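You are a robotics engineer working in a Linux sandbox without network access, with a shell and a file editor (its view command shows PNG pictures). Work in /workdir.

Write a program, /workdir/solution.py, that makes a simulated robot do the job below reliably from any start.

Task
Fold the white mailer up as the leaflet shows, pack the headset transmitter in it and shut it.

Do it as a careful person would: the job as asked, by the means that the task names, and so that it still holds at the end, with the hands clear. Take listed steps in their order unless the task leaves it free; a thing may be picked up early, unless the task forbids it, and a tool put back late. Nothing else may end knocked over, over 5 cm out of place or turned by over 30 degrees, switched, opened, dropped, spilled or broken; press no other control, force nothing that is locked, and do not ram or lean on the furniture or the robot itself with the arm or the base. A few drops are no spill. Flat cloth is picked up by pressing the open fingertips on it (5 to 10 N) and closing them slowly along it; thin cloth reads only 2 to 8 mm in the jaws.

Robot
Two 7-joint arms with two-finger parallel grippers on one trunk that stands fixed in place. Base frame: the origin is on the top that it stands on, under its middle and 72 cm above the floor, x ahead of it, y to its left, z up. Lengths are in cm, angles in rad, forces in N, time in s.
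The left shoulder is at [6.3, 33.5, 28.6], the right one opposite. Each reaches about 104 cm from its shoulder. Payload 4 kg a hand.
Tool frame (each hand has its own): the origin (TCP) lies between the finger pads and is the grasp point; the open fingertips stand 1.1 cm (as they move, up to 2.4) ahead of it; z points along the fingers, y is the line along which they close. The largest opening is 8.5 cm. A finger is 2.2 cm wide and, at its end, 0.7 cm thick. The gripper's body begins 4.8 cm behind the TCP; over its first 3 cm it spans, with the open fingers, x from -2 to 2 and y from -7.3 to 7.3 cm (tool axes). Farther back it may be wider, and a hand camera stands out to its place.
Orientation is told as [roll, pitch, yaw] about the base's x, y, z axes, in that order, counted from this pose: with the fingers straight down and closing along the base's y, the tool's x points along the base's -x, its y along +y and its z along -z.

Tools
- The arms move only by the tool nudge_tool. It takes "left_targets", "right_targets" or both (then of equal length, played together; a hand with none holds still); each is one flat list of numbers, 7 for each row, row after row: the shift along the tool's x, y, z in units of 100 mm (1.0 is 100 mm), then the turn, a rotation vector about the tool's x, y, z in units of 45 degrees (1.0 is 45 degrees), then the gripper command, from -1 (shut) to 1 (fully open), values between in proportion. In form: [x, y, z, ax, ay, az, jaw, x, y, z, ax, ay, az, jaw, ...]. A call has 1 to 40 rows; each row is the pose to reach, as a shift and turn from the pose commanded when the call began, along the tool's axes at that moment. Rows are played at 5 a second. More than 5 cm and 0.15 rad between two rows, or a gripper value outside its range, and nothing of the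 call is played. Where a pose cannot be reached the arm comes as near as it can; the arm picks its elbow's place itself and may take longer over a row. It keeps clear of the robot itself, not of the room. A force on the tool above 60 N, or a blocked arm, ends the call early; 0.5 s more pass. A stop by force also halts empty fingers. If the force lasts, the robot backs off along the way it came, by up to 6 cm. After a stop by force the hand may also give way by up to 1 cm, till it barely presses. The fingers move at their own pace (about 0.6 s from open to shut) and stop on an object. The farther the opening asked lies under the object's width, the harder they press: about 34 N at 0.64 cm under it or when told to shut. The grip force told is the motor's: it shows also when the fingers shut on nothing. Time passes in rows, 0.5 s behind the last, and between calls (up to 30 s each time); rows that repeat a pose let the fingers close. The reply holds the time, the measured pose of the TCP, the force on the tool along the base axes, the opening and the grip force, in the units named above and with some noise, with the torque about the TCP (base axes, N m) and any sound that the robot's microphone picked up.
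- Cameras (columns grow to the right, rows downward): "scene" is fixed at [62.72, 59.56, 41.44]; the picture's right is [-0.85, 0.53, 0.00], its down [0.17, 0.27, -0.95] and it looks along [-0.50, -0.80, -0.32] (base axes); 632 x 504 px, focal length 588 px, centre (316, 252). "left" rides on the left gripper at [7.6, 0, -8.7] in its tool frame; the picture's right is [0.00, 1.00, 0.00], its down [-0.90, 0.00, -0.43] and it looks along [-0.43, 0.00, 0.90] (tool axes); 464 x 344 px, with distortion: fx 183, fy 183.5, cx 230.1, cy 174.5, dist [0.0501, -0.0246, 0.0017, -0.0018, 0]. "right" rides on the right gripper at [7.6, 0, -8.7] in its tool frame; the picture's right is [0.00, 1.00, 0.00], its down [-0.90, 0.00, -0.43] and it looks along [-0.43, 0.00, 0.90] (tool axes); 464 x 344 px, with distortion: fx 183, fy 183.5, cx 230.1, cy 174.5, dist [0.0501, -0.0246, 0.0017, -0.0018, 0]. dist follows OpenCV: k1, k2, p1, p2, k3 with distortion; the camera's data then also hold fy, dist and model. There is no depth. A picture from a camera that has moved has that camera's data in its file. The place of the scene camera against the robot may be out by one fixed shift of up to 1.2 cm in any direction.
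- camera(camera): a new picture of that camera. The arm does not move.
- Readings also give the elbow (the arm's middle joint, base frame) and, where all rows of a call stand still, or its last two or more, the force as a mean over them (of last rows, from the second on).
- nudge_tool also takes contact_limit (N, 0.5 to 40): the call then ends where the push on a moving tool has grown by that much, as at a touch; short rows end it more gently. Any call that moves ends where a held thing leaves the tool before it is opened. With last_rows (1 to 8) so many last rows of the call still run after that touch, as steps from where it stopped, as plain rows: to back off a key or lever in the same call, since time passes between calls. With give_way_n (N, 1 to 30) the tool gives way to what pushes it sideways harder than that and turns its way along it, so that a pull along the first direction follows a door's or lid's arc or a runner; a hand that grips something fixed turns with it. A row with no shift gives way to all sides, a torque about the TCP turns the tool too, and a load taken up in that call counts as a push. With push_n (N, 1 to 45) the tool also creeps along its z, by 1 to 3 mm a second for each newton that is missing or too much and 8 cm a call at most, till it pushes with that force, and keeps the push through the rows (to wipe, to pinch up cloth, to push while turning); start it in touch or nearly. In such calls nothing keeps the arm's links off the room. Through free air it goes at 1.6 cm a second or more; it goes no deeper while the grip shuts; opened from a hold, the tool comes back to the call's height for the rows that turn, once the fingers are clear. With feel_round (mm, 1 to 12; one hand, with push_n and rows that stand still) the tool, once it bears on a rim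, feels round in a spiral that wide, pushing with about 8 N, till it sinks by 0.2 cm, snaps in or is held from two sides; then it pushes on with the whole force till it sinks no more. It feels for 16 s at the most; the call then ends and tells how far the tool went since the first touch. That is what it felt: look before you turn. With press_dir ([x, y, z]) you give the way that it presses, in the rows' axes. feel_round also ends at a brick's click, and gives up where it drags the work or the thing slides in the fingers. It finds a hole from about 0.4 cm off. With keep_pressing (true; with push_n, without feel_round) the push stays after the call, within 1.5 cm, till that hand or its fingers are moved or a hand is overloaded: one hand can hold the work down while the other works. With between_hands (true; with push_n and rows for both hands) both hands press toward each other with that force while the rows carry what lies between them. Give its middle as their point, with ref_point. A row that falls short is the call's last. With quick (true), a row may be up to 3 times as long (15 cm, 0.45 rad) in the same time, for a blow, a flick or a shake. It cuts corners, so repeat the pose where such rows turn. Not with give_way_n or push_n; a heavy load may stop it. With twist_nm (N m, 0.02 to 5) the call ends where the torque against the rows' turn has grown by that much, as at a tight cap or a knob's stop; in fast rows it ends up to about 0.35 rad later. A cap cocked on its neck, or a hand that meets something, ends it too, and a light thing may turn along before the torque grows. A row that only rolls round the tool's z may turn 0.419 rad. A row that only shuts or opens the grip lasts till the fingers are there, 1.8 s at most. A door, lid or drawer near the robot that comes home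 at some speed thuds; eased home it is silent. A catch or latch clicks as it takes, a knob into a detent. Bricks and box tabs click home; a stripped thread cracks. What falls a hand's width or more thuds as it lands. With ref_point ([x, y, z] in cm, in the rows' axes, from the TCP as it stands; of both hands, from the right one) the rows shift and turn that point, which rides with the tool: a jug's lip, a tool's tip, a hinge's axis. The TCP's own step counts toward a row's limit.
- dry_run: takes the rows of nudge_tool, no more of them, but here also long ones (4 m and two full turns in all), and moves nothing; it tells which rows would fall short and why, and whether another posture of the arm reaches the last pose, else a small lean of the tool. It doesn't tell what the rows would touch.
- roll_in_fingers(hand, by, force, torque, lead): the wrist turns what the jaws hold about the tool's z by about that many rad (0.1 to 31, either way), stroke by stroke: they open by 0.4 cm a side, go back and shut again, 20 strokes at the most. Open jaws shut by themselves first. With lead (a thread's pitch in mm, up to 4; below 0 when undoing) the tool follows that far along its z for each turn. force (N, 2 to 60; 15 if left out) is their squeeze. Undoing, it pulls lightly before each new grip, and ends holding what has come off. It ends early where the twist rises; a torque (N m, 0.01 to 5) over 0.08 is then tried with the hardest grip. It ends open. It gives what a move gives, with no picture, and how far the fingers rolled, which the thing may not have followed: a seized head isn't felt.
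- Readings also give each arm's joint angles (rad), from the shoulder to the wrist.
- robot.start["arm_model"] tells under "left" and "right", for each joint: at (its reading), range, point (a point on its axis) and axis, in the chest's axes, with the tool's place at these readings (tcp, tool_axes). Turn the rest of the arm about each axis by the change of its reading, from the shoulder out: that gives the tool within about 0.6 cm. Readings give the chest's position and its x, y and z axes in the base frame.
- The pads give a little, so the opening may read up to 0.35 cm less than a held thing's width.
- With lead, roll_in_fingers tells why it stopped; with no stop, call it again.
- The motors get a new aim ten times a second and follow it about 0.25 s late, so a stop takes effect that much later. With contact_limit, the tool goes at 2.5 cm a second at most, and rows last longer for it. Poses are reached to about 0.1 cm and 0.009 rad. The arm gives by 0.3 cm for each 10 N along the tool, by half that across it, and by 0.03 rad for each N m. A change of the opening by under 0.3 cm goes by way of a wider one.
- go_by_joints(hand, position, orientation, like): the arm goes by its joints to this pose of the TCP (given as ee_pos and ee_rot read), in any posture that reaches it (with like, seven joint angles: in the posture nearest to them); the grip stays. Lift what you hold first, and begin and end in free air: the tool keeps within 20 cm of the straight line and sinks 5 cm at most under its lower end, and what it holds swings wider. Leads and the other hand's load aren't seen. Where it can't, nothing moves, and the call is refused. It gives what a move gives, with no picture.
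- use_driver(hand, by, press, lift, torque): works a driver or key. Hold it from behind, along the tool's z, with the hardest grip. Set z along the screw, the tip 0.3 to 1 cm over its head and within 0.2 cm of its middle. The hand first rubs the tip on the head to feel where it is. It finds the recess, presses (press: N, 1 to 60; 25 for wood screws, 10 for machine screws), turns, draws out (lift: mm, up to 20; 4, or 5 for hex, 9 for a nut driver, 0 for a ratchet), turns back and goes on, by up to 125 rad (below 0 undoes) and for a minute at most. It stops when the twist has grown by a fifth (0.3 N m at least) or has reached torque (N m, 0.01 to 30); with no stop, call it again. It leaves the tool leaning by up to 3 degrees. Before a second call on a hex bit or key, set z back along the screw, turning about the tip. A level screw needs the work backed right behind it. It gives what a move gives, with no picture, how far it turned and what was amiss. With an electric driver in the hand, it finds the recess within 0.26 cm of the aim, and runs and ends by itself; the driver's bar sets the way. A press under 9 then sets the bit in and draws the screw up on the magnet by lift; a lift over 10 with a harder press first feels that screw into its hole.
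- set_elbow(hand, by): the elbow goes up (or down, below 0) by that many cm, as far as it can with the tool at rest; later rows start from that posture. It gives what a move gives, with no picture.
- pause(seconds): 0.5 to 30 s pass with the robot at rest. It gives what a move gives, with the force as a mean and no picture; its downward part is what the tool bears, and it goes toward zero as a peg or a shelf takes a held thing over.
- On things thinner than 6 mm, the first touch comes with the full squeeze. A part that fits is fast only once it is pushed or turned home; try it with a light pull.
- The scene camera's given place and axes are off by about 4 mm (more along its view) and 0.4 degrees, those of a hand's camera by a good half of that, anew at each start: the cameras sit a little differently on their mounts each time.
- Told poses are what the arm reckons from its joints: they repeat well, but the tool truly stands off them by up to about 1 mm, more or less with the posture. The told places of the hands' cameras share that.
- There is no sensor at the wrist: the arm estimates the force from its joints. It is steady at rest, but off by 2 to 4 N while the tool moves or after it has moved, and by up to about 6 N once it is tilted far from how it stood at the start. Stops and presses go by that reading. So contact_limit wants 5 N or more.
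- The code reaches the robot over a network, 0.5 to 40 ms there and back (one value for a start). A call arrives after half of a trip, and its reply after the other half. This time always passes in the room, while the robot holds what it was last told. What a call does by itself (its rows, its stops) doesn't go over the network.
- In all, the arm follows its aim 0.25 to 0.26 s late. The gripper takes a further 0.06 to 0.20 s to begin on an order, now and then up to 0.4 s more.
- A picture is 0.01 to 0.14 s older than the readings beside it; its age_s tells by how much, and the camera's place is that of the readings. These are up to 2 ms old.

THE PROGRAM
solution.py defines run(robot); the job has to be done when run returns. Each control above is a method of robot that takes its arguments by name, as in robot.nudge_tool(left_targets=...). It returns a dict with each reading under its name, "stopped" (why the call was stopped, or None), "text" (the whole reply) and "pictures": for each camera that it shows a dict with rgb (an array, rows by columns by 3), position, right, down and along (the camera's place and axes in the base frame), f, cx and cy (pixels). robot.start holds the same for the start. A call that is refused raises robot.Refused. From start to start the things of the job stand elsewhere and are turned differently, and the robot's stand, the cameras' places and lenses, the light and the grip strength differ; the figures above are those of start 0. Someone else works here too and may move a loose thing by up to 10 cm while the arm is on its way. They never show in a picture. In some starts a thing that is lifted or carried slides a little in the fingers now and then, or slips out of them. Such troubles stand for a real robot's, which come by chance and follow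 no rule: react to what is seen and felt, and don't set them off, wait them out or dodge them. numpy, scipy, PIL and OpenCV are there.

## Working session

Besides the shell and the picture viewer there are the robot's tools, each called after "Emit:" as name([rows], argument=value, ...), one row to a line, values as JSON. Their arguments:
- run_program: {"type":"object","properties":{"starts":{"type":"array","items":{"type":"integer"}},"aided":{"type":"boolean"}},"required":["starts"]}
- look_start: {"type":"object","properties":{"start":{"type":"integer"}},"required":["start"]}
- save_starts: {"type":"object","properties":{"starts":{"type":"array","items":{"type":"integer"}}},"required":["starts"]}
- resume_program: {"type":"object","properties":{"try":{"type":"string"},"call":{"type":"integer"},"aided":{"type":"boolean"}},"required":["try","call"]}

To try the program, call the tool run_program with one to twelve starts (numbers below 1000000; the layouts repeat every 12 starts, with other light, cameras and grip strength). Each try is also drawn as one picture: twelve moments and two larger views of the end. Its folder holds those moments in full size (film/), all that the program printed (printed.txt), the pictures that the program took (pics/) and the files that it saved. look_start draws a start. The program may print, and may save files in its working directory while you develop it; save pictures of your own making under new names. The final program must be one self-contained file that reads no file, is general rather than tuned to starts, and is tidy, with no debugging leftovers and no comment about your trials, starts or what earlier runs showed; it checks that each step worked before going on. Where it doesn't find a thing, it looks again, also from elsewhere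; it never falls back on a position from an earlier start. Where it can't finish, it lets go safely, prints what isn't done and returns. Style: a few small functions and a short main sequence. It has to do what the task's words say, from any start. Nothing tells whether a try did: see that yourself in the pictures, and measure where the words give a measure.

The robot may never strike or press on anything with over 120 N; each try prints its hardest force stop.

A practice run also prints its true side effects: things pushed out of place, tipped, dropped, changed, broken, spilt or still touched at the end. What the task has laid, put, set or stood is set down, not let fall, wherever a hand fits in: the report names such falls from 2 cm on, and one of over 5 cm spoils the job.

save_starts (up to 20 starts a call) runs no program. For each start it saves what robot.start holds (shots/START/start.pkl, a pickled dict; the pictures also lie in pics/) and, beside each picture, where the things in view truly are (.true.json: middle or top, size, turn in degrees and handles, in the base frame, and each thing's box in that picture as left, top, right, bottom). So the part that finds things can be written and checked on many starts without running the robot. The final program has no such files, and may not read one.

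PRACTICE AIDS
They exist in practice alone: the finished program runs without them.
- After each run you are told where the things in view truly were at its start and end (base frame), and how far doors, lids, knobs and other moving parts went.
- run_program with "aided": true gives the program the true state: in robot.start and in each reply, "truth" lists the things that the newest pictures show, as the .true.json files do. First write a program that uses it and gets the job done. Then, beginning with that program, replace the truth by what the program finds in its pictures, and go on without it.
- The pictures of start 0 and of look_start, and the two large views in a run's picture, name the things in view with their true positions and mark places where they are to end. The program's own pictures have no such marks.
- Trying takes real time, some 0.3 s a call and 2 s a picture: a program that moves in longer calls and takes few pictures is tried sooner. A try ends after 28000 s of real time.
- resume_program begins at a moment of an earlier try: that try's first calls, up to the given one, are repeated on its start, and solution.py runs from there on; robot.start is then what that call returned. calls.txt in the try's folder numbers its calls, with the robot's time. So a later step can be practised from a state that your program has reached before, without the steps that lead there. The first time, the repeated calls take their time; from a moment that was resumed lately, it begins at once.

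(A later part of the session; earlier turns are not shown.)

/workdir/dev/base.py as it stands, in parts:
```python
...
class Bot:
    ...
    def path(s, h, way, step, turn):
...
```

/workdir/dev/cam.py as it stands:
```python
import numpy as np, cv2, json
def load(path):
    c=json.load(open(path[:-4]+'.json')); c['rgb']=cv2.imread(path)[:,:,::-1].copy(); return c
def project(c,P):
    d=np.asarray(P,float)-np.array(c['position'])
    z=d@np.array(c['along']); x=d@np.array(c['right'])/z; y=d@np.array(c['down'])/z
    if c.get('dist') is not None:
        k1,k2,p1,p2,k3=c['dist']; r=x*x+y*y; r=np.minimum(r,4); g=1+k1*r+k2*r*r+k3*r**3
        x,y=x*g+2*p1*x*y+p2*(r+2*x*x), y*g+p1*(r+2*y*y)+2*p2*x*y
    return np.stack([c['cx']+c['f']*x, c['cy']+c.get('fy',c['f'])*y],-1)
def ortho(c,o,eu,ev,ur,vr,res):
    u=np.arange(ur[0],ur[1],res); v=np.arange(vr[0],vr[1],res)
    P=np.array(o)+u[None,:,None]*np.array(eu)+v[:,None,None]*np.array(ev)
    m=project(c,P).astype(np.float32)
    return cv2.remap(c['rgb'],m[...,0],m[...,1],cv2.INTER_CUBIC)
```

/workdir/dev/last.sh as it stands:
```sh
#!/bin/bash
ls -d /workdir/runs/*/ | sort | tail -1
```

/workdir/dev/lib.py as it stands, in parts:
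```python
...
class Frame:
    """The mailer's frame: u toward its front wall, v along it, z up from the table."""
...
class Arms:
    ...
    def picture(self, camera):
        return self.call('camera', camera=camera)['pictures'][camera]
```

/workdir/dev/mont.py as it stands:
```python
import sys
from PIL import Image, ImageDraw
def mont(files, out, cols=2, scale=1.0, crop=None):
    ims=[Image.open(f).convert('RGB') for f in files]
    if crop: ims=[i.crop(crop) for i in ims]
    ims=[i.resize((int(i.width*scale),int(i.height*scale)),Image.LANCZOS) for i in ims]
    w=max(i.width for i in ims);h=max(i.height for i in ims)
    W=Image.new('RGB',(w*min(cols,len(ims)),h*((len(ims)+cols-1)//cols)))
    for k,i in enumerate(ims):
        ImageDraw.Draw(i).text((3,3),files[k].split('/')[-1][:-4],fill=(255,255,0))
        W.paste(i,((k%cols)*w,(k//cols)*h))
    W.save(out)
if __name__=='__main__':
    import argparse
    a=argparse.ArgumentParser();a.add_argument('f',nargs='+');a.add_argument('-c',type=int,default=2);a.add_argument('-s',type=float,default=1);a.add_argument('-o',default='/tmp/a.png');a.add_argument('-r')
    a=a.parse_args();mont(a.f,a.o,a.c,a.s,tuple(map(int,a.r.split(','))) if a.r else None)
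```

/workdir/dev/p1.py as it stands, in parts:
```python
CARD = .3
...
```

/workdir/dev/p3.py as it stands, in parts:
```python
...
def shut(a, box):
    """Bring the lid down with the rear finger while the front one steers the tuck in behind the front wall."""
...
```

Emit:
resume_program(try="025_start0", call=339, aided=true)

```text
start 0: the program ran to its end; ended at 521 s after 43 calls; force stops 0; side effects: none; picture: runs/026_start0/film.png
truly, at the start (base frame, cm): white mailer middle [21.2, -1.5, 0.2], turned 98.0 degrees; headset transmitter middle [23.2, -35.9, 1.2], turned 133.0 degrees; white mailer inside top [20.9, -1.5, 0.3], turned 98.0 degrees; white mailer left front ear middle [30.3, -10.6, 0.2], turned to -0.0 degrees (shut 90.0, open 0.0); white mailer front wall middle [28.9, -0.4, 0.2], turned to 0.0 degrees (shut 90.0, open 0.0); white mailer left inner wall middle [23.6, -17.9, 0.2], turned to 0.0 degrees (shut 90.0, open 0.0); white mailer right front ear middle [27.4, 9.8, 0.2], turned to -0.0 degrees (shut 90.0, open 0.0); white mailer left wall top middle [23.2, -15.1, 0.2], turned to 0.0 degrees (shut 90.0, open 0.0)
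truly, at the end (base frame, cm): white mailer inside top [22.3, 5.1, 0.3], turned 90.0 degrees; white mailer lid middle [22.7, 5.1, 5.0], turned to 91.1 degrees (shut 90.0, open 0.0); white mailer right wall top middle [22.7, 13.1, 5.2], turned to 92.8 degrees (shut 90.0, open 0.0); white mailer left wall top middle [22.7, -3.0, 5.3], turned to 90.5 degrees (shut 90.0, open 0.0); white mailer front wall middle [28.0, 5.1, 2.7], turned to 88.9 degrees (shut 90.0, open 0.0); white mailer tuck flap middle [27.7, 5.1, 2.6], turned to 88.4 degrees (shut 90.0, open 0.0); white mailer right lid wing middle [22.7, 12.3, 3.2], turned to 89.8 degrees (shut 90.0, open 0.0); white mailer right inner wall middle [22.7, 12.7, 2.7], turned to 86.4 degrees (shut 90.0, open 0.0); white mailer right outer wall middle [22.7, 13.4, 2.7], turned to 89.5 degrees (shut 90.0, open 0.0); white mailer back wall middle [17.5, 5.1, 2.7], turned to 91.5 degrees (shut 90.0, open 0.0); white mailer left lid wing middle [22.7, -2.2, 3.2], turned to 88.7 degrees (shut 90.0, open 0.0); white mailer left outer wall middle [22.7, -3.3, 2.7], turned to 89.4 degrees (shut 90.0, open 0.0); white mailer left inner wall middle [22.7, -2.6, 2.7], turned to 88.7 degrees (shut 90.0, open 0.0); cap electrode middle [16.8, 41.8, 1.8], turned 90.0 degrees; cap electrode middle [12.0, 41.8, 1.8], turned 90.0 degrees
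truly, parts that move: white mailer left front ear turns from 90 (shut) to 0 (open) degrees: -0 at the start, -0 to 90.1 on the way, 89.5 at the end; white mailer front wall turns from 90 (shut) to 0 (open) degrees: 0 at the start, 0 to 89.7 on the way, 88.9 at the end; white mailer left inner wall turns from 90 (shut) to 0 (open) degrees: 0 at the start, 0 to 110.1 on the way, 88.7 at the end; white mailer right front ear turns from 90 (shut) to 0 (open) degrees: -0 at the start, -0 to 89.8 on the way, 89.4 at the end; white mailer left wall top turns from 90 (shut) to 0 (open) degrees: 0 at the start, 0 to 93.4 on the way, 90.5 at the end; white mailer right wall top turns from 90 (shut) to 0 (open) degrees: 77.3 at the start, 77.2 to 94.4 on the way, 92.8 at the end; white mailer right inner wall turns from 90 (shut) to 0 (open) degrees: 103.1 at the start, 86.1 to 103.1 on the way, 86.4 at the end; white mailer right outer wall turns from 90 (shut) to 0 (open) degrees: 89.9 at the start, 89.4 to 90.4 on the way, 89.5 at the end
```

```bash
cd /workdir; cat $(dev/last.sh)log.txt | cut -c1-190
```

```text
22.725 5.0 0.0
[343] behind l lag[-0.13 -0.04  0.05] F[-0. -1.  0.] q[ 0.17  0.27 -0.84  2.37 -0.19  0.47  0.74] gap 8.0 | BW=84 FW=90 LBE=90 LFE=90 LIW=89 LLW=88 LOW=90 LWT=90 M=[22.7,5.0,0.2]/90.0/0 RIW=
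[344] lid -15 l lag[-0.09  0.05  0.02] F[-2. -1.  0.] | BW=85 TF=60 lid=-3
[345] lid 0 l lag[-0.05  0.05 -0.03] F[-2. -0. -0.] | lid=10
[347] lid 20 l lag[-0.06 -0.   -0.  ] F[-2.  0.  1.] | BW=89 RFE=89 lid=21
[348] lid 40 l lag[-0.11 -0.04  0.07] F[-3. -2.  1.] | BW=92 lid=36
[349] lid 50 l lag[-0.09 -0.06  0.01] F[-3.  0.  2.] | lid=46
[351] lid 57 l lag[-0.09 -0.01  0.08] F[-2.  0.  1.] | LLW=89 lid=53
[353] narrowed l lag[-0.03 -0.09  0.11] F[ 0. -1.  1.] q[ 0.57  0.26 -0.36  2.42  0.2   0.19  0.5 ] gap 5.32 | 
[354] steer (57, 62) l lag[-0.07  0.06  0.05] F[-1. -0.  1.] | TF=69 lid=54
[355] steer (57, 76) l lag[-0.01 -0.04  0.1 ] F[0. 0. 1.] | ROW=90 TF=80
[357] steer (57, 90) l lag[ 0.03 -0.04  0.1 ] F[ 1. -1.  2.] | TF=93
[358] steer (57, 108) l lag[ 0.03 -0.02  0.11] F[ 3. -0.  2.] | TF=110
[359] steer (64, 108) l lag[0.01 0.02 0.09] F[ 1. -1.  2.] | TF=111 lid=60
[361] steer (70, 106, 2.8) l lag[0.05 0.01 0.22] F[ 3. -1.  7.] | TF=108 lid=64
[362] press 75 l lag[0.02 0.04 0.17] F[3. 0. 5.] | TF=103 lid=70
   ! stop stopped in row 1 (left hand): the held thing left the tool; the commanded pose is now the measured one
[365] press 82 l lag[-0.15  0.05  0.04] F[-1. -0.  3.] | LLW=88 M=[22.7,5.1,0.2]/90.0/0 T=[23.2,5.1,1.5]/90.0 TF=99 lid=79
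[366] press 88 l lag[-0.11 -0.03  0.04] F[-1.  2.  2.] | FW=89 LLW=89 TF=94 lid=86
[367] press 93 l lag[-0.01  0.01  0.05] F[-2. -1.  4.] | TF=88 lid=91
[369] press 96 l lag[-0.18 -0.01  0.31] F[-2.  1.  9.] | 
[373] off l lag[ 0.   -0.06  0.07] F[-1.  0. -2.] | 
[377] end r lag[ 0.09 -0.09  0.59] F[-2.  1. -2.] | LOW=89
[379] end r lag[ 0.09 -0.09  0.59] F[-2.  1. -2.] | 
[381] end r lag[ 0.09 -0.09  0.59] F[-1.  1. -2.] | 
=== mark shut call 382 t 520.7
```

View /workdir/runs/026_start0/film.png

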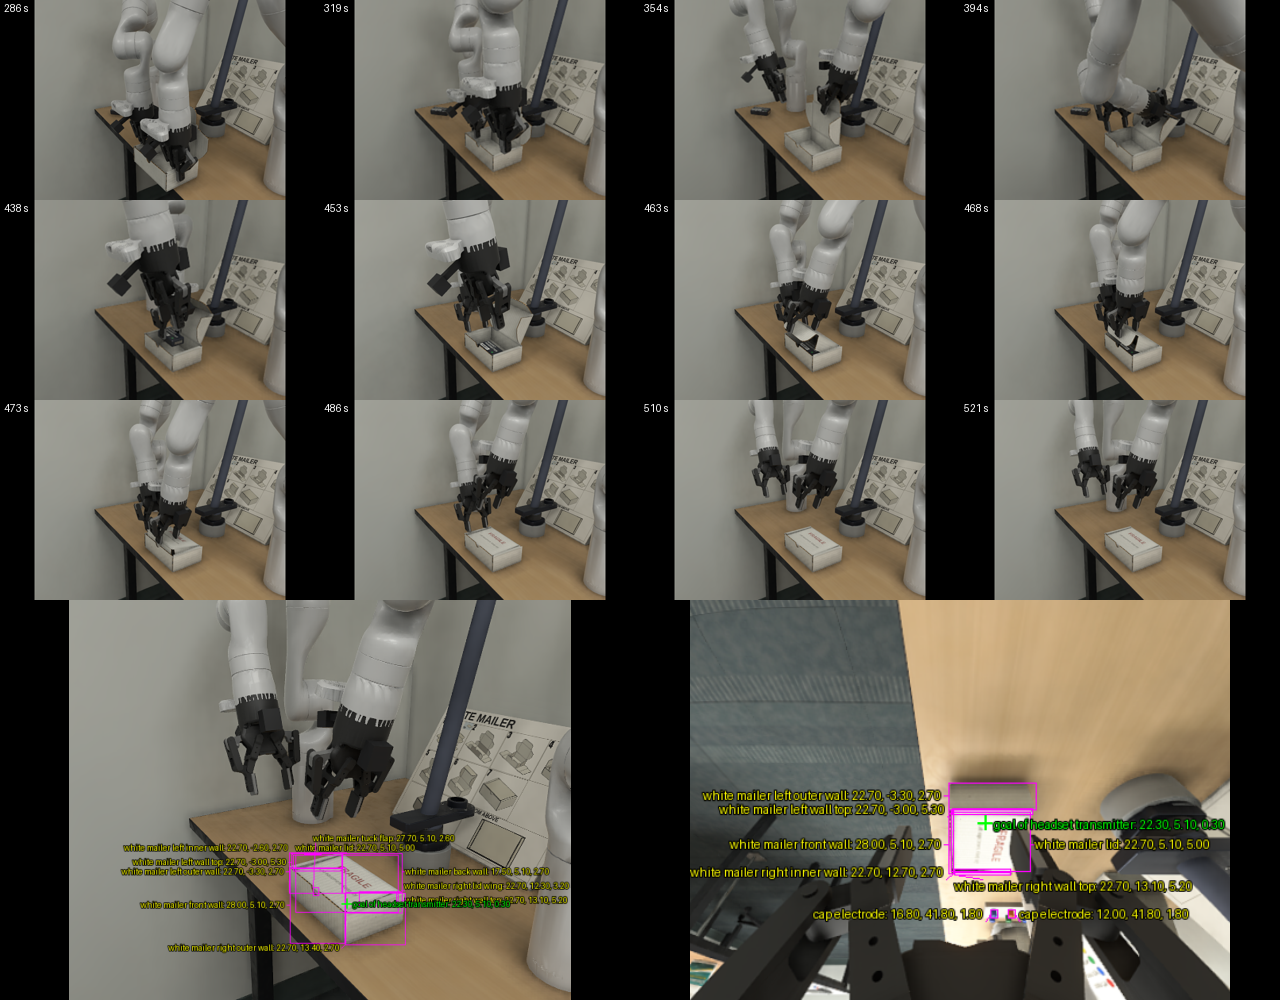

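```bash
cd /workdir
mkdir -p dev/bak; cp dev/lib.py dev/p?.py dev/bak/; ls runs/*/pics/*_right.png runs/*/pics/*_left.png | wc -l; ls runs/016_start0/pics runs/021_start0/pics | grep -v json | tr '\n' ' '
```

```text
71
runs/016_start0/pics: 000_left.png 000_right.png 000_scene.png 006_right.png 012_right.png 018_right.png 024_right.png 029_right.png 033_scene.png 037_scene.png 043_scene.png 048_scene.png 050_scene.png 053_scene.png 054_right.png 056_scene.png 064_scene.png 068_scene.png 071_right.png 075_scene.png 076_right.png 078_scene.png 083_scene.png 089_scene.png 093_scene.png  runs/021_start0/pics: 053_scene.png 056_scene.png 057_right.png 059_scene.png 069_scene.png 073_scene.png 076_right.png 080_scene.png 081_right.png 083_scene.png 089_scene.png 098_scene.png 102_scene.png 106_scene.png 110_right.png 112_scene.png 122_scene.png 125_scene.png 135_scene.png 137_right.png 140_scene.png 144_scene.png 147_scene.png 153_scene.png 157_scene.png 161_scene.png 165_scene.png 167_scene.png 169_scene.png 
```

```bash
cd /workdir; cat runs/016_start0/log.txt | cut -c1-170 | head -24; cat runs/021_start0/log.txt | cut -c1-170 | head -75; cat runs/022_start0/log.txt | grep -E "M=|mark|q\[" | cut -c1-170; tail -32 runs/021_start0/solution.py | grep -n "def run" ; sed -n '/^def run/,/^# ---/p' runs/021_start0/solution.py
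```

```text
drag 0 [ 7.98 11.96  0.  ] -8.04088475139542
drag 1 [3.3  5.34 0.  ] -6.283493121591591
drag 2 [-0.76 -1.    0.  ] -4.6449343832507175
drag 3 [0.26 0.1  0.  ] -0.6441155814029049
=== mark dragged call 19 t 33.9
[23] holder r lag[0.03 0.05 0.78] F[-3. -6. 18.] q[ 1.61  0.89 -0.14  1.9   1.15  0.88  0.46] gap 8.56 | M=[28.9,10.4,0.2]/91.0/0 T=[23.2,-35.9,1.2]/133.0
[26] under l lag[ 0.02  0.01 -0.01] F[-0. -0.  0.] q[ 0.19  1.12 -0.22  1.37 -0.03  1.32 -0.35] gap 0.0 | 
[27] base 0 l lag[ 0.04 -0.04 -0.01] F[-0. -0. -0.] | BW=4 FW=1 M=[28.9,10.4,0.6]/91.0/4
[28] base 20 l lag[ 0.03 -0.03  0.04] F[ 1.  1. -1.] | BW=12 FW=3 M=[28.5,10.4,2.7]/91.0/20 lid=9
[30] base 40 l lag[-0.02  0.03  0.07] F[ 1.  1. -1.] | BW=27 FW=5 LLW=1 M=[27.6,10.4,4.6]/91.0/39 lid=13
[31] base 60 l lag[-0.01 -0.01 -0.01] F[ 0.  1. -2.] | BW=49 M=[26.1,10.4,5.8]/91.0/61 lid=12
[32] base 80 l lag[-0.03 -0.01  0.02] F[ 1.  0. -0.] | BW=76 FW=4 M=[24.1,10.4,6.1]/91.0/85 lid=8
[33] base 95 l lag[0.01 0.   0.01] F[2. 0. 0.] | BW=96 M=[22.6,10.3,5.7]/91.0/101 lid=5
[35] base 105 l lag[ 0.01 -0.01  0.  ] F[3. 0. 1.] | BW=109 M=[21.7,10.3,5.3]/91.0/112 lid=3
[39] released l lag[0.03 0.05 0.03] F[-1. -1.  1.] | BW=59 FW=1 M=[26.4,10.4,4.7]/91.0/59 lid=1
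[41] let go r lag[ 0.01 -0.01  0.01] F[-3. -2.  1.] | BW=58
=== mark creased call 41 t 68.2
[44] holder r lag[-0.02  0.07  0.8 ] F[-1. -6. 17.] q[ 0.89  0.81 -0.44  1.84  0.72  0.63  1.35] gap 8.56 | BW=49 M=[29.1,10.5,0.2]/91.0/0 lid=0
[47] under l lag[ 0.04 -0.02 -0.03] F[ 2. -1.  0.] q[ 0.18  1.11 -0.21  1.4  -0.04  1.31 -0.34] gap 0.0 | FW=2
[48] front 0 l lag[0.03 0.01 0.04] F[-1.  1. -2.] | FW=4 LOW=1 M=[29.1,10.5,0.5]/91.0/4
[49] front 40 l lag[ 0.21  0.04 -0.05] F[ 5.  2. -3.] | FW=24 LOW=2 M=[29.1,10.5,0.7]/91.0/7 ROW=1
[50] front 80 l lag[0.33 0.11 0.09] F[ 6.  3. -1.] | FW=63 M=[29.0,10.6,0.6]/92.0/5
[51] front 120 l lag[0.25 0.09 0.1 ] F[5. 1. 0.] | FW=114 M=[29.0,10.6,0.4]/92.0/3
[52] front 138 l lag[0.16 0.04 0.14] F[ 4. -1.  0.] | FW=133 LOW=0 M=[29.0,10.6,0.2]/92.0/0 ROW=0
[44] holder r lag[-0.03  0.05  0.78] F[-1. -5. 16.] q[ 0.86  0.82 -0.43  1.82  0.69  0.64  1.41] gap 8.56 | BW=53 FW=1 LLW=1 M=[29.2,10.5,0.2]/91.0/0 T=[23.2,-35.9,1.2]/1
[47] under l lag[-0.   -0.01 -0.01] F[ 3. -0.  0.] q[ 0.18  1.11 -0.21  1.4  -0.04  1.31 -0.34] gap 0.0 | FW=2
[48] front 0 l lag[ 0.01 -0.02 -0.06] F[ 0.  1. -4.] | FW=10 M=[29.2,10.5,0.3]/91.0/1
[49] front 40 l lag[0.03 0.03 0.07] F[ 2.  0. -5.] | FW=32 LOW=1 M=[29.1,10.5,0.5]/91.0/4
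[50] front 80 l lag[0.19 0.1  0.05] F[ 5.  2. -3.] | FW=69 M=[29.1,10.6,0.4]/92.0/3
[51] front 120 l lag[0.23 0.05 0.15] F[4. 1. 0.] | FW=113 M=[29.1,10.6,0.2]/92.0/0
[52] front 138 l lag[0.16 0.   0.27] F[ 2. -1.  2.] | FW=132 LOW=0 M=[29.0,10.6,0.2]/92.0/0
[53] front 146 l lag[0.23 0.02 0.44] F[4. 1. 7.] | FW=136 LFE=-3 RFE=-3
[54] front 156 l lag[0.36 0.03 0.73] F[ 4.  2. 13.] | FW=142 LFE=-13 RFE=-13
[55] front 165 l lag[ 0.35 -0.02  1.03] F[ 5.  3. 22.] | FW=147 LFE=-26 RFE=-26
[57] held l lag[0.18 0.01 0.76] F[ 3.  1. 16.] | FW=152 LFE=-51 RFE=-51
[59] released l lag[0.01 0.03 0.04] F[-2. -0.  0.] | FW=90 LFE=-26 RFE=-26
=== mark front call 61 t 96.7
[65] holder l lag[-0.07  0.    0.83] F[ 1. -0. 26.] q[-0.44  0.69 -0.35  2.38 -0.27  0.41  0.32] gap 0.0 | M=[29.1,10.6,0.2]/92.0/0
[68] behind r lag[0.01 0.01 0.05] F[-2. -1.  1.] q[ 1.42  0.66 -0.51  1.66  0.73  1.11  0.92] gap 0.0 | RIW=1
[69] back (52, 18, 22) r lag[-0.07  0.01  0.  ] F[-3. -0. -0.] | BW=54
[70] back (64, 18, 26) r lag[ 0.02 -0.03 -0.04] F[-2. -2.  2.] | BW=64 lid=1
[71] back (74, 13, 34) r lag[-0.01  0.02 -0.06] F[-2. -1. -0.] | BW=73 RWT=-1 lid=2
[73] back (84, 9, 40) r lag[-0.04  0.01  0.04] F[-3. -2. -0.] | BW=83 M=[29.1,10.6,0.3]/92.0/0 RWT=0
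[74] back (88, 3.9, 40) r lag[-0.05 -0.02 -0.02] F[-4. -2.  2.] | BW=88 M=[29.1,10.6,0.2]/92.0/0 RWT=-1 lid=0
[75] back (110, 3.9, 35) r lag[-0.13  0.02  0.02] F[-4. -2.  1.] | BW=108
[76] back (130, 3.9, 30) r lag[-0.13  0.06  0.07] F[-6. -2.  2.] | BW=128
[77] back (138, 3.9, 28) r lag[-0.16  0.03  0.18] F[-5. -4.  3.] | BW=134
[78] back (146, 3.9, 26) r lag[-0.25  0.04  0.42] F[-8. -6.  8.] | BW=138 LBE=-2 RBE=-2
[79] back (156, 3.9, 25) r lag[-0.43  0.07  0.79] F[-10.  -6.  14.] | BW=141 LBE=-7 M=[29.2,10.6,0.2]/92.0/0 RBE=-7
[80] back (165, 3.9, 24) r lag[-0.51  0.08  1.19] F[-14. -10.  21.] | BW=144 LBE=-13 RBE=-13
[82] held r lag[-0.12  0.08  0.67] F[-6. -4. 13.] | BW=153 LBE=-48 RBE=-48 lid=-1
[84] released r lag[ 0.   -0.    0.03] F[0. 1. 0.] q[ 1.2   0.52 -0.59  1.5   0.57  1.29  1.25] gap 0.0 | BW=90 LBE=-21 RBE=-21
=== mark back call 84 t 130.8
[88] holder l lag[-0.03  0.04  0.91] F[ 2.  2. 26.] q[-0.6   1.04 -0.73  2.39 -0.56  0.15  0.52] gap 0.0 | 
[93] at ear r lag[-0.   -0.01  0.  ] F[-3. -2. -2.] q[ 0.08  0.93 -0.54  2.15 -0.58  0.52 -0.05] gap 0.0 | LBE=-22 lid=0
[94] ear 20 r lag[-0.04 -0.    0.06] F[-6. -1. -1.] | BW=96 LBE=26 LLW=0
[95] ear 60 r lag[0.01 0.03 0.  ] F[-3. -1. -2.] | BW=93 LBE=59 M=[29.4,10.6,0.2]/93.0/0
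[96] ear 100 r lag[-0.02  0.05 -0.06] F[-0. -1. -1.] | BW=90 LBE=99
[97] ear 135 r lag[-0.04  0.   -0.08] F[ 0. -1. -0.] | BW=85 LBE=139
[98] ear 150 r lag[ 0.01  0.01 -0.01] F[ 1. -1. -1.] | BW=82 LBE=153
[99] ear 162 r lag[ 0.04  0.   -0.02] F[ 0. -2. -0.] | LBE=164
[102] released r lag[ 0.01 -0.02  0.01] F[-1.  0. -2.] | LBE=95
[105] at ear r lag[ 0.04  0.02 -0.01] F[ 0.  1. -1.] q[ 0.49  0.72 -0.2   1.84 -0.12  0.57 -0.51] gap 0.0 | M=[29.3,10.6,0.2]/93.0/0
[106] ear 20 r lag[-0.01  0.04 -0.02] F[-1. -1. -2.] | LFE=25
[107] ear 60 r lag[0.05 0.01 0.  ] F[ 1. -2.  0.] | LFE=63
[108] ear 100 r lag[0.02 0.04 0.03] F[-0. -3. -0.] | FW=89 LFE=100
[109] ear 135 r lag[0.06 0.   0.04] F[-1. -2.  0.] | LFE=135
[110] ear 150 r lag[-0.03  0.05  0.06] F[-2. -2.  1.] | FW=87 LFE=150
[111] ear 162 r lag[ 0.04 -0.02  0.03] F[-2. -2. -1.] | FW=84 LFE=162
[114] released r lag[-0.05 -0.01 -0.03] F[ 0. -0.  1.] | LFE=94 M=[29.3,10.6,0.2]/94.0/0
=== mark ears call 115 t 178.6
[119] wiped r lag[ 0.06  0.05 -0.02] F[-1.  0.  1.] | BW=93
[120] off r lag[0.05 0.01 0.06] F[-0.  0. -1.] | BW=90
[123] wiped r lag[0.3  0.13 0.36] F[ 2. -0.  6.] | FW=93 LFE=97
[124] off r lag[ 0.01 -0.    0.06] F[ 1. -2. -1.] | FW=90 LFE=94
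=== mark square call 124 t 187.1
[126] under r lag[-0.02  0.06  0.06] F[2. 1. 1.] q[ 0.41  1.21 -0.21  1.22 -0.15  1.43 -0.42] gap 5.24 | 
[127] side 15 r lag[0.04 0.   0.01] F[ 3.  1. -5.] | LOW=13 M=[29.3,10.6,0.2]/93.0/0
[128] side 45 r lag[ 0.05 -0.04  0.02] F[ 2. -2. -3.] | LOW=40
[129] side 80 r lag[ 0.05 -0.04  0.08] F[ 1. -2. -1.] | LOW=81
=== mark raised-1 call 129 t 193.2
[130] roll (5, 10.9, 6, 42) r lag[0.07 0.03 0.01] F[-1. -0.  0.] | LIW=2 LWT=3
[132] roll (3.5, 10.4, 9.4, 30) r lag[0.01 0.03 0.02] F[-0.  1.  0.] | LIW=4 LOW=82 LWT=5
[133] roll (3.2, 8.9, 9.5, 25) r lag[ 0.03 -0.02  0.05] F[ 1. -3. -0.] | LOW=90
[134] roll (3, 7.45, 9, 20) r lag[ 0.01 -0.04  0.06] F[ 2. -2.  0.] | LIW=12 LOW=91 LWT=14
[136] roll (2.5, 5.6, 7.5, 15) r lag[ 0.06 -0.01  0.11] F[ 1. -2.  3.] | LWT=42 M=[29.2,10.6,0.2]/93.0/0
[137] roll (2.2, 4.7, 5.5, 12, 4.2) r lag[ 0.03 -0.01  0.03] F[-0. -2.  2.] | LIW=10 LWT=79
[138] roll (2.2, 4.9, 4.1, 12, 3.7) r lag[-0.    0.04  0.08] F[ 1. -1.  2.] | LWT=99
[140] roll (2.2, 5.6, 3, 12, 2.9) r lag[0.03 0.11 0.11] F[2. 1. 4.] | LBE=94 LIW=34 LOW=90
[141] roll (2.2, 6.45, 2.4, 12, 2.1) r lag[0.04 0.1  0.1 ] F[1. 1. 3.] | LFE=93 LIW=55 LOW=91
[142] roll (2.2, 7.2, 2.2, 12, 1.3) r lag[-0.02  0.24  0.27] F[-1.  3.  5.] | LBE=89 LFE=89 LIW=62 LOW=89 LWT=97
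[144] roll (2.2, 7.95, 2.1, 12, 0) r lag[-0.02  0.33  0.4 ] F[-0.  5.  8.] | LIW=63
[146] roll (2.2, 7.95, 1.7, 12, 0) r lag[-0.02  0.32  0.8 ] F[-2.  3. 17.] | LWT=96 M=[29.2,10.6,0.1]/93.0/0
gap 1.88
[148] opened r lag[-0.    0.34  0.82] F[0. 0. 0.] | LIW=55 LOW=88 LWT=93 M=[29.2,10.6,0.2]/93.0/0
=== mark rolled call 148 t 211.7
[131] roll (5, 10.9, 6, 42) gap 5.24 r lag[ 0.02 -0.01  0.01] F[-1.  0. -0.] | BW=90 FW=90 LBE=95 LFE=94 LIW=2 LOW=80 LWT=3 M=[29.3,10.6,0.2]/93.0/0 RBE=-21 RFE=-26 RWT=-
[132] roll (3.5, 10.4, 9.4, 30) gap 5.24 r lag[ 0.03 -0.02 -0.  ] F[-0.  1. -1.] | LFE=93 LIW=4 LOW=82 LWT=5 M=[29.2,10.6,0.2]/93.0/0
[150] roll (2.2, 7.95, 1.5, 6, 0) gap 0.92 r lag[ 0.02 -0.04  0.71] F[-3. -5. 14.] | M=[29.2,10.6,0.1]/93.0/0
[152] opened r lag[ 0.02 -0.05  0.72] F[-0. -1. -0.] | LIW=109 M=[29.2,10.6,0.2]/93.0/0
=== mark rolled call 155 t 217.7
[159] left hand l lag[-0.02  0.05 -0.02] F[-1. -0.  1.] q[-0.67  0.58 -0.46  2.07 -0.18  1.2   0.09] gap 0.0 | M=[29.3,10.7,0.2]/93.0/0 RIW=1
[162] at ear l lag[-0.05 -0.07 -0.06] F[-0.  2. -0.] q[-0.53  0.89 -0.44  2.34 -0.19  0.6   0.11] gap 0.0 | M=[29.2,10.7,0.2]/93.0/0 RLW=-1
[163] ear 20 l lag[-0.01 -0.01 -0.05] F[-1.  1.  0.] | M=[29.3,10.6,0.2]/93.0/0 RBE=29
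[164] ear 60 l lag[ 0.03 -0.   -0.03] F[-2.  2.  0.] | M=[29.3,10.7,0.2]/93.0/0 RBE=62
[165] ear 100 l lag[-0.02  0.03 -0.02] F[-0.  2.  0.] | M=[29.2,10.6,0.2]/93.0/0 RBE=97
[171] released l lag[-0.02 -0.02 -0.06] F[1. 0. 1.] | M=[29.2,10.7,0.2]/93.0/0 RBE=94
[174] at ear l lag[ 0.02 -0.01 -0.08] F[-1. -0.  0.] q[-0.15  0.62 -0.35  2.17  0.03  0.44 -0.24] gap 0.0 | 
[175] ear 20 l lag[-0.06  0.01 -0.06] F[2. 0. 0.] | M=[29.2,10.7,0.2]/94.0/0 RFE=20
[176] ear 60 l lag[ 0.04  0.03 -0.05] F[ 1.  1. -1.] | M=[29.2,10.6,0.2]/94.0/0 RFE=60
[177] ear 100 l lag[-0.02 -0.    0.01] F[-1.  1.  0.] | M=[29.3,10.6,0.2]/93.0/0 RFE=102
[178] ear 135 l lag[-0.07 -0.04 -0.01] F[-1.  1. -1.] | M=[29.3,10.7,0.2]/93.0/0 RFE=138
[179] ear 150 l lag[-0.05 -0.01 -0.  ] F[-2.  1. -0.] | M=[29.3,10.6,0.2]/93.0/0 RFE=154
[180] ear 162 l lag[-0.05  0.02 -0.01] F[-2.  2. -0.] | M=[29.3,10.7,0.2]/93.0/0 RFE=165
[183] released l lag[-0.07  0.    0.  ] F[-1. -0.  1.] | M=[29.2,10.7,0.2]/93.0/0 RFE=96
=== mark ears2 call 184 t 255.0
[186] under l lag[ 0.02  0.02 -0.03] F[1. 0. 1.] q[-0.1   1.1  -0.31  1.62  0.13  1.23 -0.31] gap 5.24 | M=[29.3,10.7,0.2]/93.0/0
[187] side 15 l lag[-0.01 -0.01 -0.03] F[ 1.  1. -3.] | LWT=71 M=[29.2,10.7,0.3]/93.0/1 ROW=8
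[188] side 45 l lag[-0.04  0.02 -0.08] F[ 0.  3. -2.] | LIW=109 M=[29.1,10.6,0.5]/94.0/2 ROW=30
[189] side 80 l lag[0.01 0.04 0.  ] F[ 1.  3. -1.] | M=[29.1,10.5,0.3]/94.0/1 ROW=72
[190] roll (5, 10.9, 6, 42) gap 5.24 l lag[-0.06  0.05  0.01] F[-0.  0. -1.] | LIW=110 LWT=70 M=[29.2,10.6,0.3]/93.0/1 RIW=2 ROW=80 RWT=3
[191] roll (3.5, 10.4, 9.4, 30) gap 5.24 l lag[-0.01  0.    0.01] F[ 1.  0. -0.] | M=[29.2,10.7,0.2]/94.0/1 RIW=4 ROW=82 RWT=5
[192] roll (3.2, 8.9, 9.5, 25) gap 5.24 l lag[-0.04  0.03 -0.03] F[0. 1. 0.] | M=[29.2,10.6,0.2]/93.0/0 ROW=91
[193] roll (3, 7.45, 9, 20) gap 5.24 l lag[-0.01  0.02  0.02] F[1. 2. 0.] | M=[29.2,10.6,0.2]/94.0/0 RIW=12 RWT=14
[196] roll (2.2, 4.45, 3.9, 8, 4.1) gap 4.08 l lag[-0.07 -0.04  0.04] F[-1.  0.  2.] | M=[29.2,10.7,0.2]/93.0/0 RIW=12 RWT=99
[199] roll (2.2, 5.7, 1.75, 6, 2.8) gap 2.6 l lag[-0.04  0.05  0.18] F[0. 2. 4.] | M=[29.2,10.6,0.2]/93.0/0 RIW=53
[200] roll (2.2, 6.4, 1.8, 6, 2.1) gap 2.24 l lag[-0.05  0.04  0.07] F[ 0. -2.  0.] | M=[29.2,10.7,0.2]/93.0/0 RBE=91 RFE=91 RIW=69 ROW=89 RWT=90
[203] roll (2.2, 7.95, 2.1, 6, 0) gap 0.92 l lag[-0.    0.05  0.01] F[ 0.  0. -1.] | M=[29.2,10.6,0.2]/93.0/0 RBE=90 RFE=90 RIW=109 ROW=90 RWT=71
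[205] roll (2.2, 7.95, 2.4, 6, 0) gap 0.92 l lag[-0.03  0.06 -0.04] F[ 1.  0. -3.] | M=[29.2,10.7,0.4]/93.0/1 RIW=110 RWT=70
[207] roll (2.2, 7.95, 1.9, 6, 0) gap 0.92 l lag[-0.04 -0.02  0.15] F[0. 1. 3.] | M=[29.2,10.6,0.2]/93.0/0 RIW=109 RWT=71
[211] opened l lag[-0.04  0.01  0.55] F[-1. -1. -1.] | M=[29.2,10.7,0.2]/93.0/0 RIW=103 RWT=76
[214] holding gap 0.92 l lag[-0.04  0.06  0.02] F[-1.  1.  0.] | M=[29.2,10.6,0.2]/93.0/0 RWT=77
=== mark rolled2 call 214 t 286.0
def run(robot):
    a, _ = arms_from(robot, '/workdir/runs/016_start0/mark_creased.pkl')
    box = Frame(28.94, 10.4, .65)
    front_wall(a, box)
    mark(a, 'front')
    box = locate(a)
    back_wall(a, box)
    mark(a, 'back')
    a.shift('left', (0, 0, 3)); 
    box = true_frame(a)
    press(a, 'left', box(0, 3., CARD), box.tool(0, 15, 40), 0., 1.3)
    tru(a, 'holder', 'scene', 'left', True)
    a.shift('right', (0, -20, 3))
    a.swing('right', tip_pose(box(-3, -18, 14), box.tool(0, 35, -28)), [.3, .3, .3, 2, 0, 1, -1.])
    box = locate(a)
    fold_ear(a, box, -1, -1)
    fold_ear(a, box, -1, 1)
    mark(a, 'ears')
    box = locate(a)
    right_wall(a, box, -1, -1)
    right_wall(a, box, -1, 1)
    mark(a, 'square')
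    roll_side(a, box, -1)
    mark(a, 'rolled')


# ---------------- development only ----------------
```

```bash
cd /workdir; A=runs/016_start0/pics; B=runs/021_start0/pics; python3 dev/mont.py $A/006_right.png $A/024_right.png $A/029_right.png $A/054_right.png $B/057_right.png $B/076_right.png $B/081_right.png $B/110_right.png $(ls runs/022_start0/pics/*left.png | head -1) runs/025_start0/pics/361_right.png runs/025_start0/pics/375_right.png runs/025_start0/pics/412_left.png -c 4 -s .9
```

```text
(no output)
```

View /tmp/a.png

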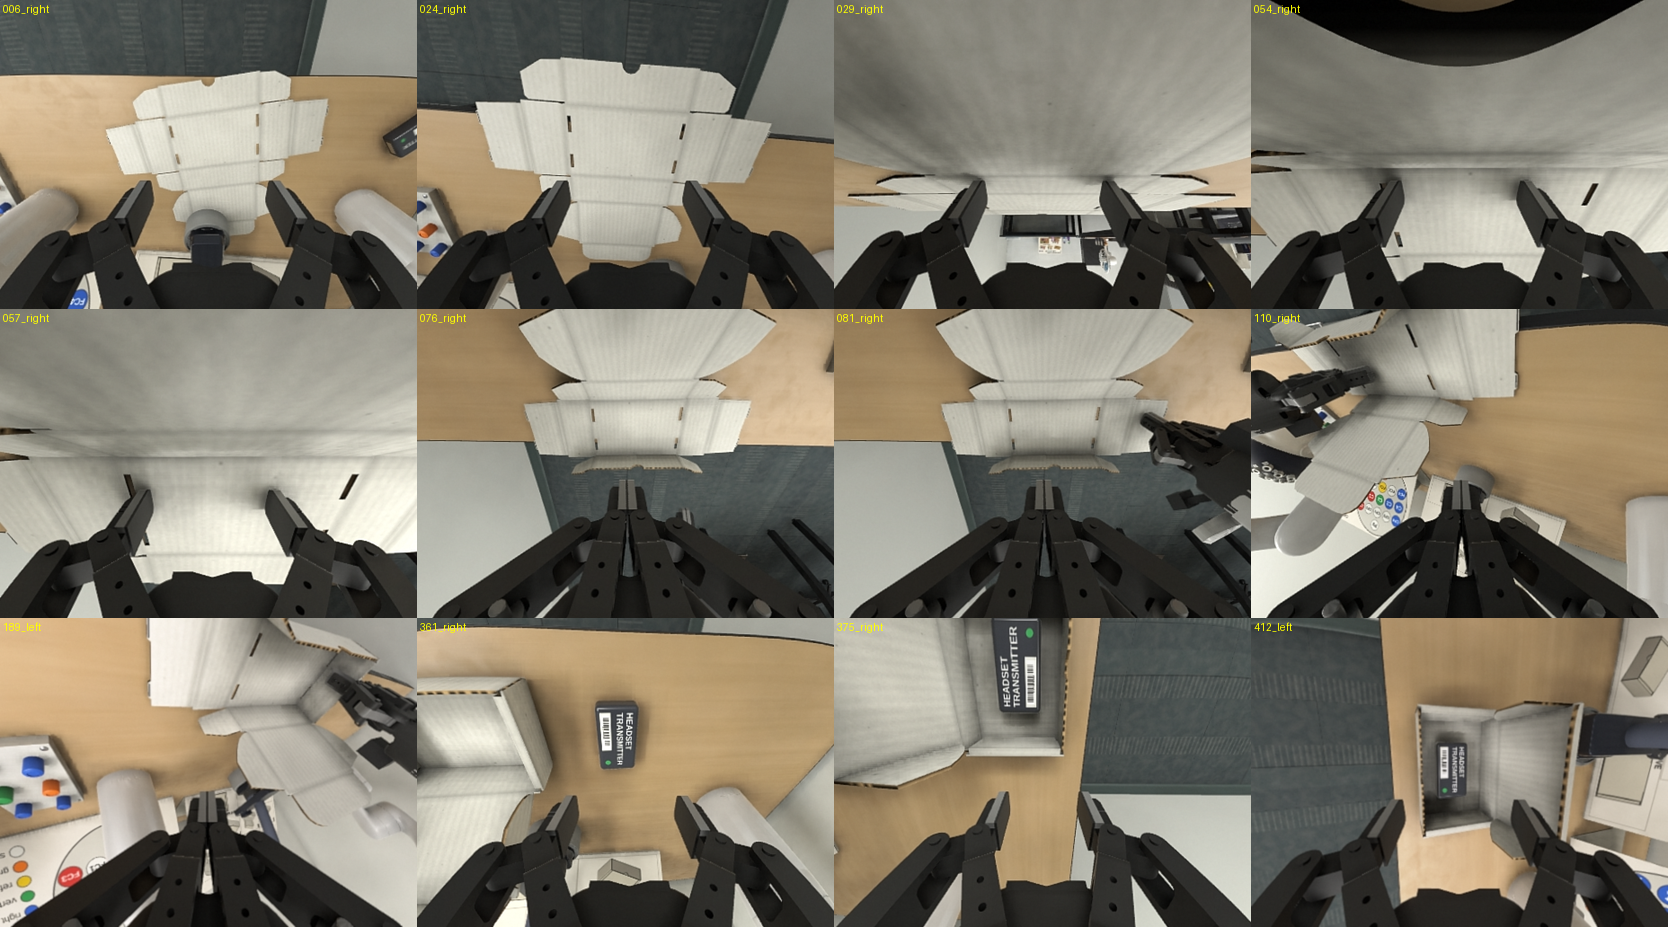

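```bash
cd /workdir; cat > dev/vis.py <<'E'


def outline(z, *lines, flips=((1, 1), (1, -1))):
    """Points along polylines at height z, each with the direction that leads off the thing (to the line's right)."""
    rows = []
    for line, flip in itertools.product(lines, flips):
        for p, q in zip(np.array(line[:-1], float), np.array(line[1:], float)):
            n, way = int(np.linalg.norm(q - p) / .8) + 1, (q - p) / np.linalg.norm(q - p)
            rows += [(*(p + (q - p) * (k + .5) / n) * flip, z, way[1] * flip[0], -way[0] * flip[1], 0) for k in range(n)]
    return np.array(rows)


FOUR = ((1, 1), (1, -1), (-1, 1), (-1, -1))
FLAPS = outline(CARD, [(5.3, 12.9), (5.3, 13.4)], [(4.9, 14.2), (4.65, 18.85), (3.8, 18.85)], [(3.6, 19.2), (1.9, 19.2)],
                [(1.7, 18.85), (0, 18.85)], [(3.8, 7.9), (3.8, 7.45), (1.65, 7.45), (1.65, 7.9), (3.8, 7.9)], flips=FOUR)
BLANK = np.r_[FLAPS, outline(CARD, [(10.05, 8), (10.05, 10.3), (8.55, 12.8), (5.5, 12.8)], flips=FOUR),
              outline(CARD, [(10.2, 1.2), (10.2, 8)], [(-11.5, 9.1), (-12.8, 10.1), (-15, 11.35), (-18.3, 11.35), (-19.4, 7.4)])]
RIMS = outline(5.3, [(5.4, 1.2), (5.4, 8.42), (-5.3, 8.42)])
TRANSMITTER = outline(2.4, [(4.25, 0), (4.25, 2.4), (0, 2.4)], flips=FOUR)


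def colours(picture, points):
    """Colour of the picture at these places of the room; NaN where they are out of view."""
    axes = np.array([picture[name] for name in ('right', 'down', 'along')], np.float32)
    x, y, depth = np.moveaxis((points - picture['position']).astype(np.float32) @ axes.T, -1, 0)
    x, y = x / np.maximum(depth, 1), y / np.maximum(depth, 1)
    k1, k2, p1, p2, k3 = picture.get('dist', (0,) * 5)
    r = np.minimum(x * x + y * y, 3)
    bulge = 1 + r * (k1 + r * (k2 + r * k3))
    column = picture['cx'] + picture['f'] * (x * bulge + 2 * p1 * x * y + p2 * (r + 2 * x * x))
    row = picture['cy'] + picture.get('fy', picture['f']) * (y * bulge + 2 * p2 * x * y + p1 * (r + 2 * y * y))
    return cv2.remap(picture['rgb'].astype(np.float32), column.astype(np.float32), row.astype(np.float32),
                     cv2.INTER_LINEAR, borderValue=(np.nan,) * 3)
E
cat > /tmp/v.py <<'E'
import sys; sys.path.insert(0,'dev')
exec(open('dev/lib.py').read()); CARD=.3
exec(open('dev/vis.py').read())
from cam import *
c=load('runs/016_start0/pics/024_right.png'); print({k:v for k,v in c.items() if k!='rgb'})
F=Frame(28.94,10.4,.65)
res=.04
o=ortho(c,F(0,0,.3),F.R[:,1],F.R[:,0],(-21,21),(-26,12),res).copy()
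for u,v,z,nu,nv,_ in BLANK:
    p=(int((v+21)/res),int((u+26)/res)); q=(int((v+.3*nv+21)/res),int((u+.3*nu+26)/res))
    cv2.circle(o,p,2,(255,0,0),-1); cv2.line(o,p,q,(0,0,255),1)
cv2.imwrite('/tmp/a.png',o[:,:,::-1]); print(len(BLANK),len(FLAPS))
E
python3 /tmp/v.py
```

```text
{'position': [37.63, 11.13, 21.83], 'right': [0.0823, -0.9966, -0.0036], 'down': [-0.8997, -0.0758, 0.4299], 'along': [-0.4287, -0.0321, -0.9029], 'f': 183.0, 'cx': 230.1, 'cy': 174.5, 'fy': 183.5, 'dist': [0.0501, -0.0246, 0.0017, -0.0018, 0], 'model': 'radial', 'age_s': 0.017}
190 92
```

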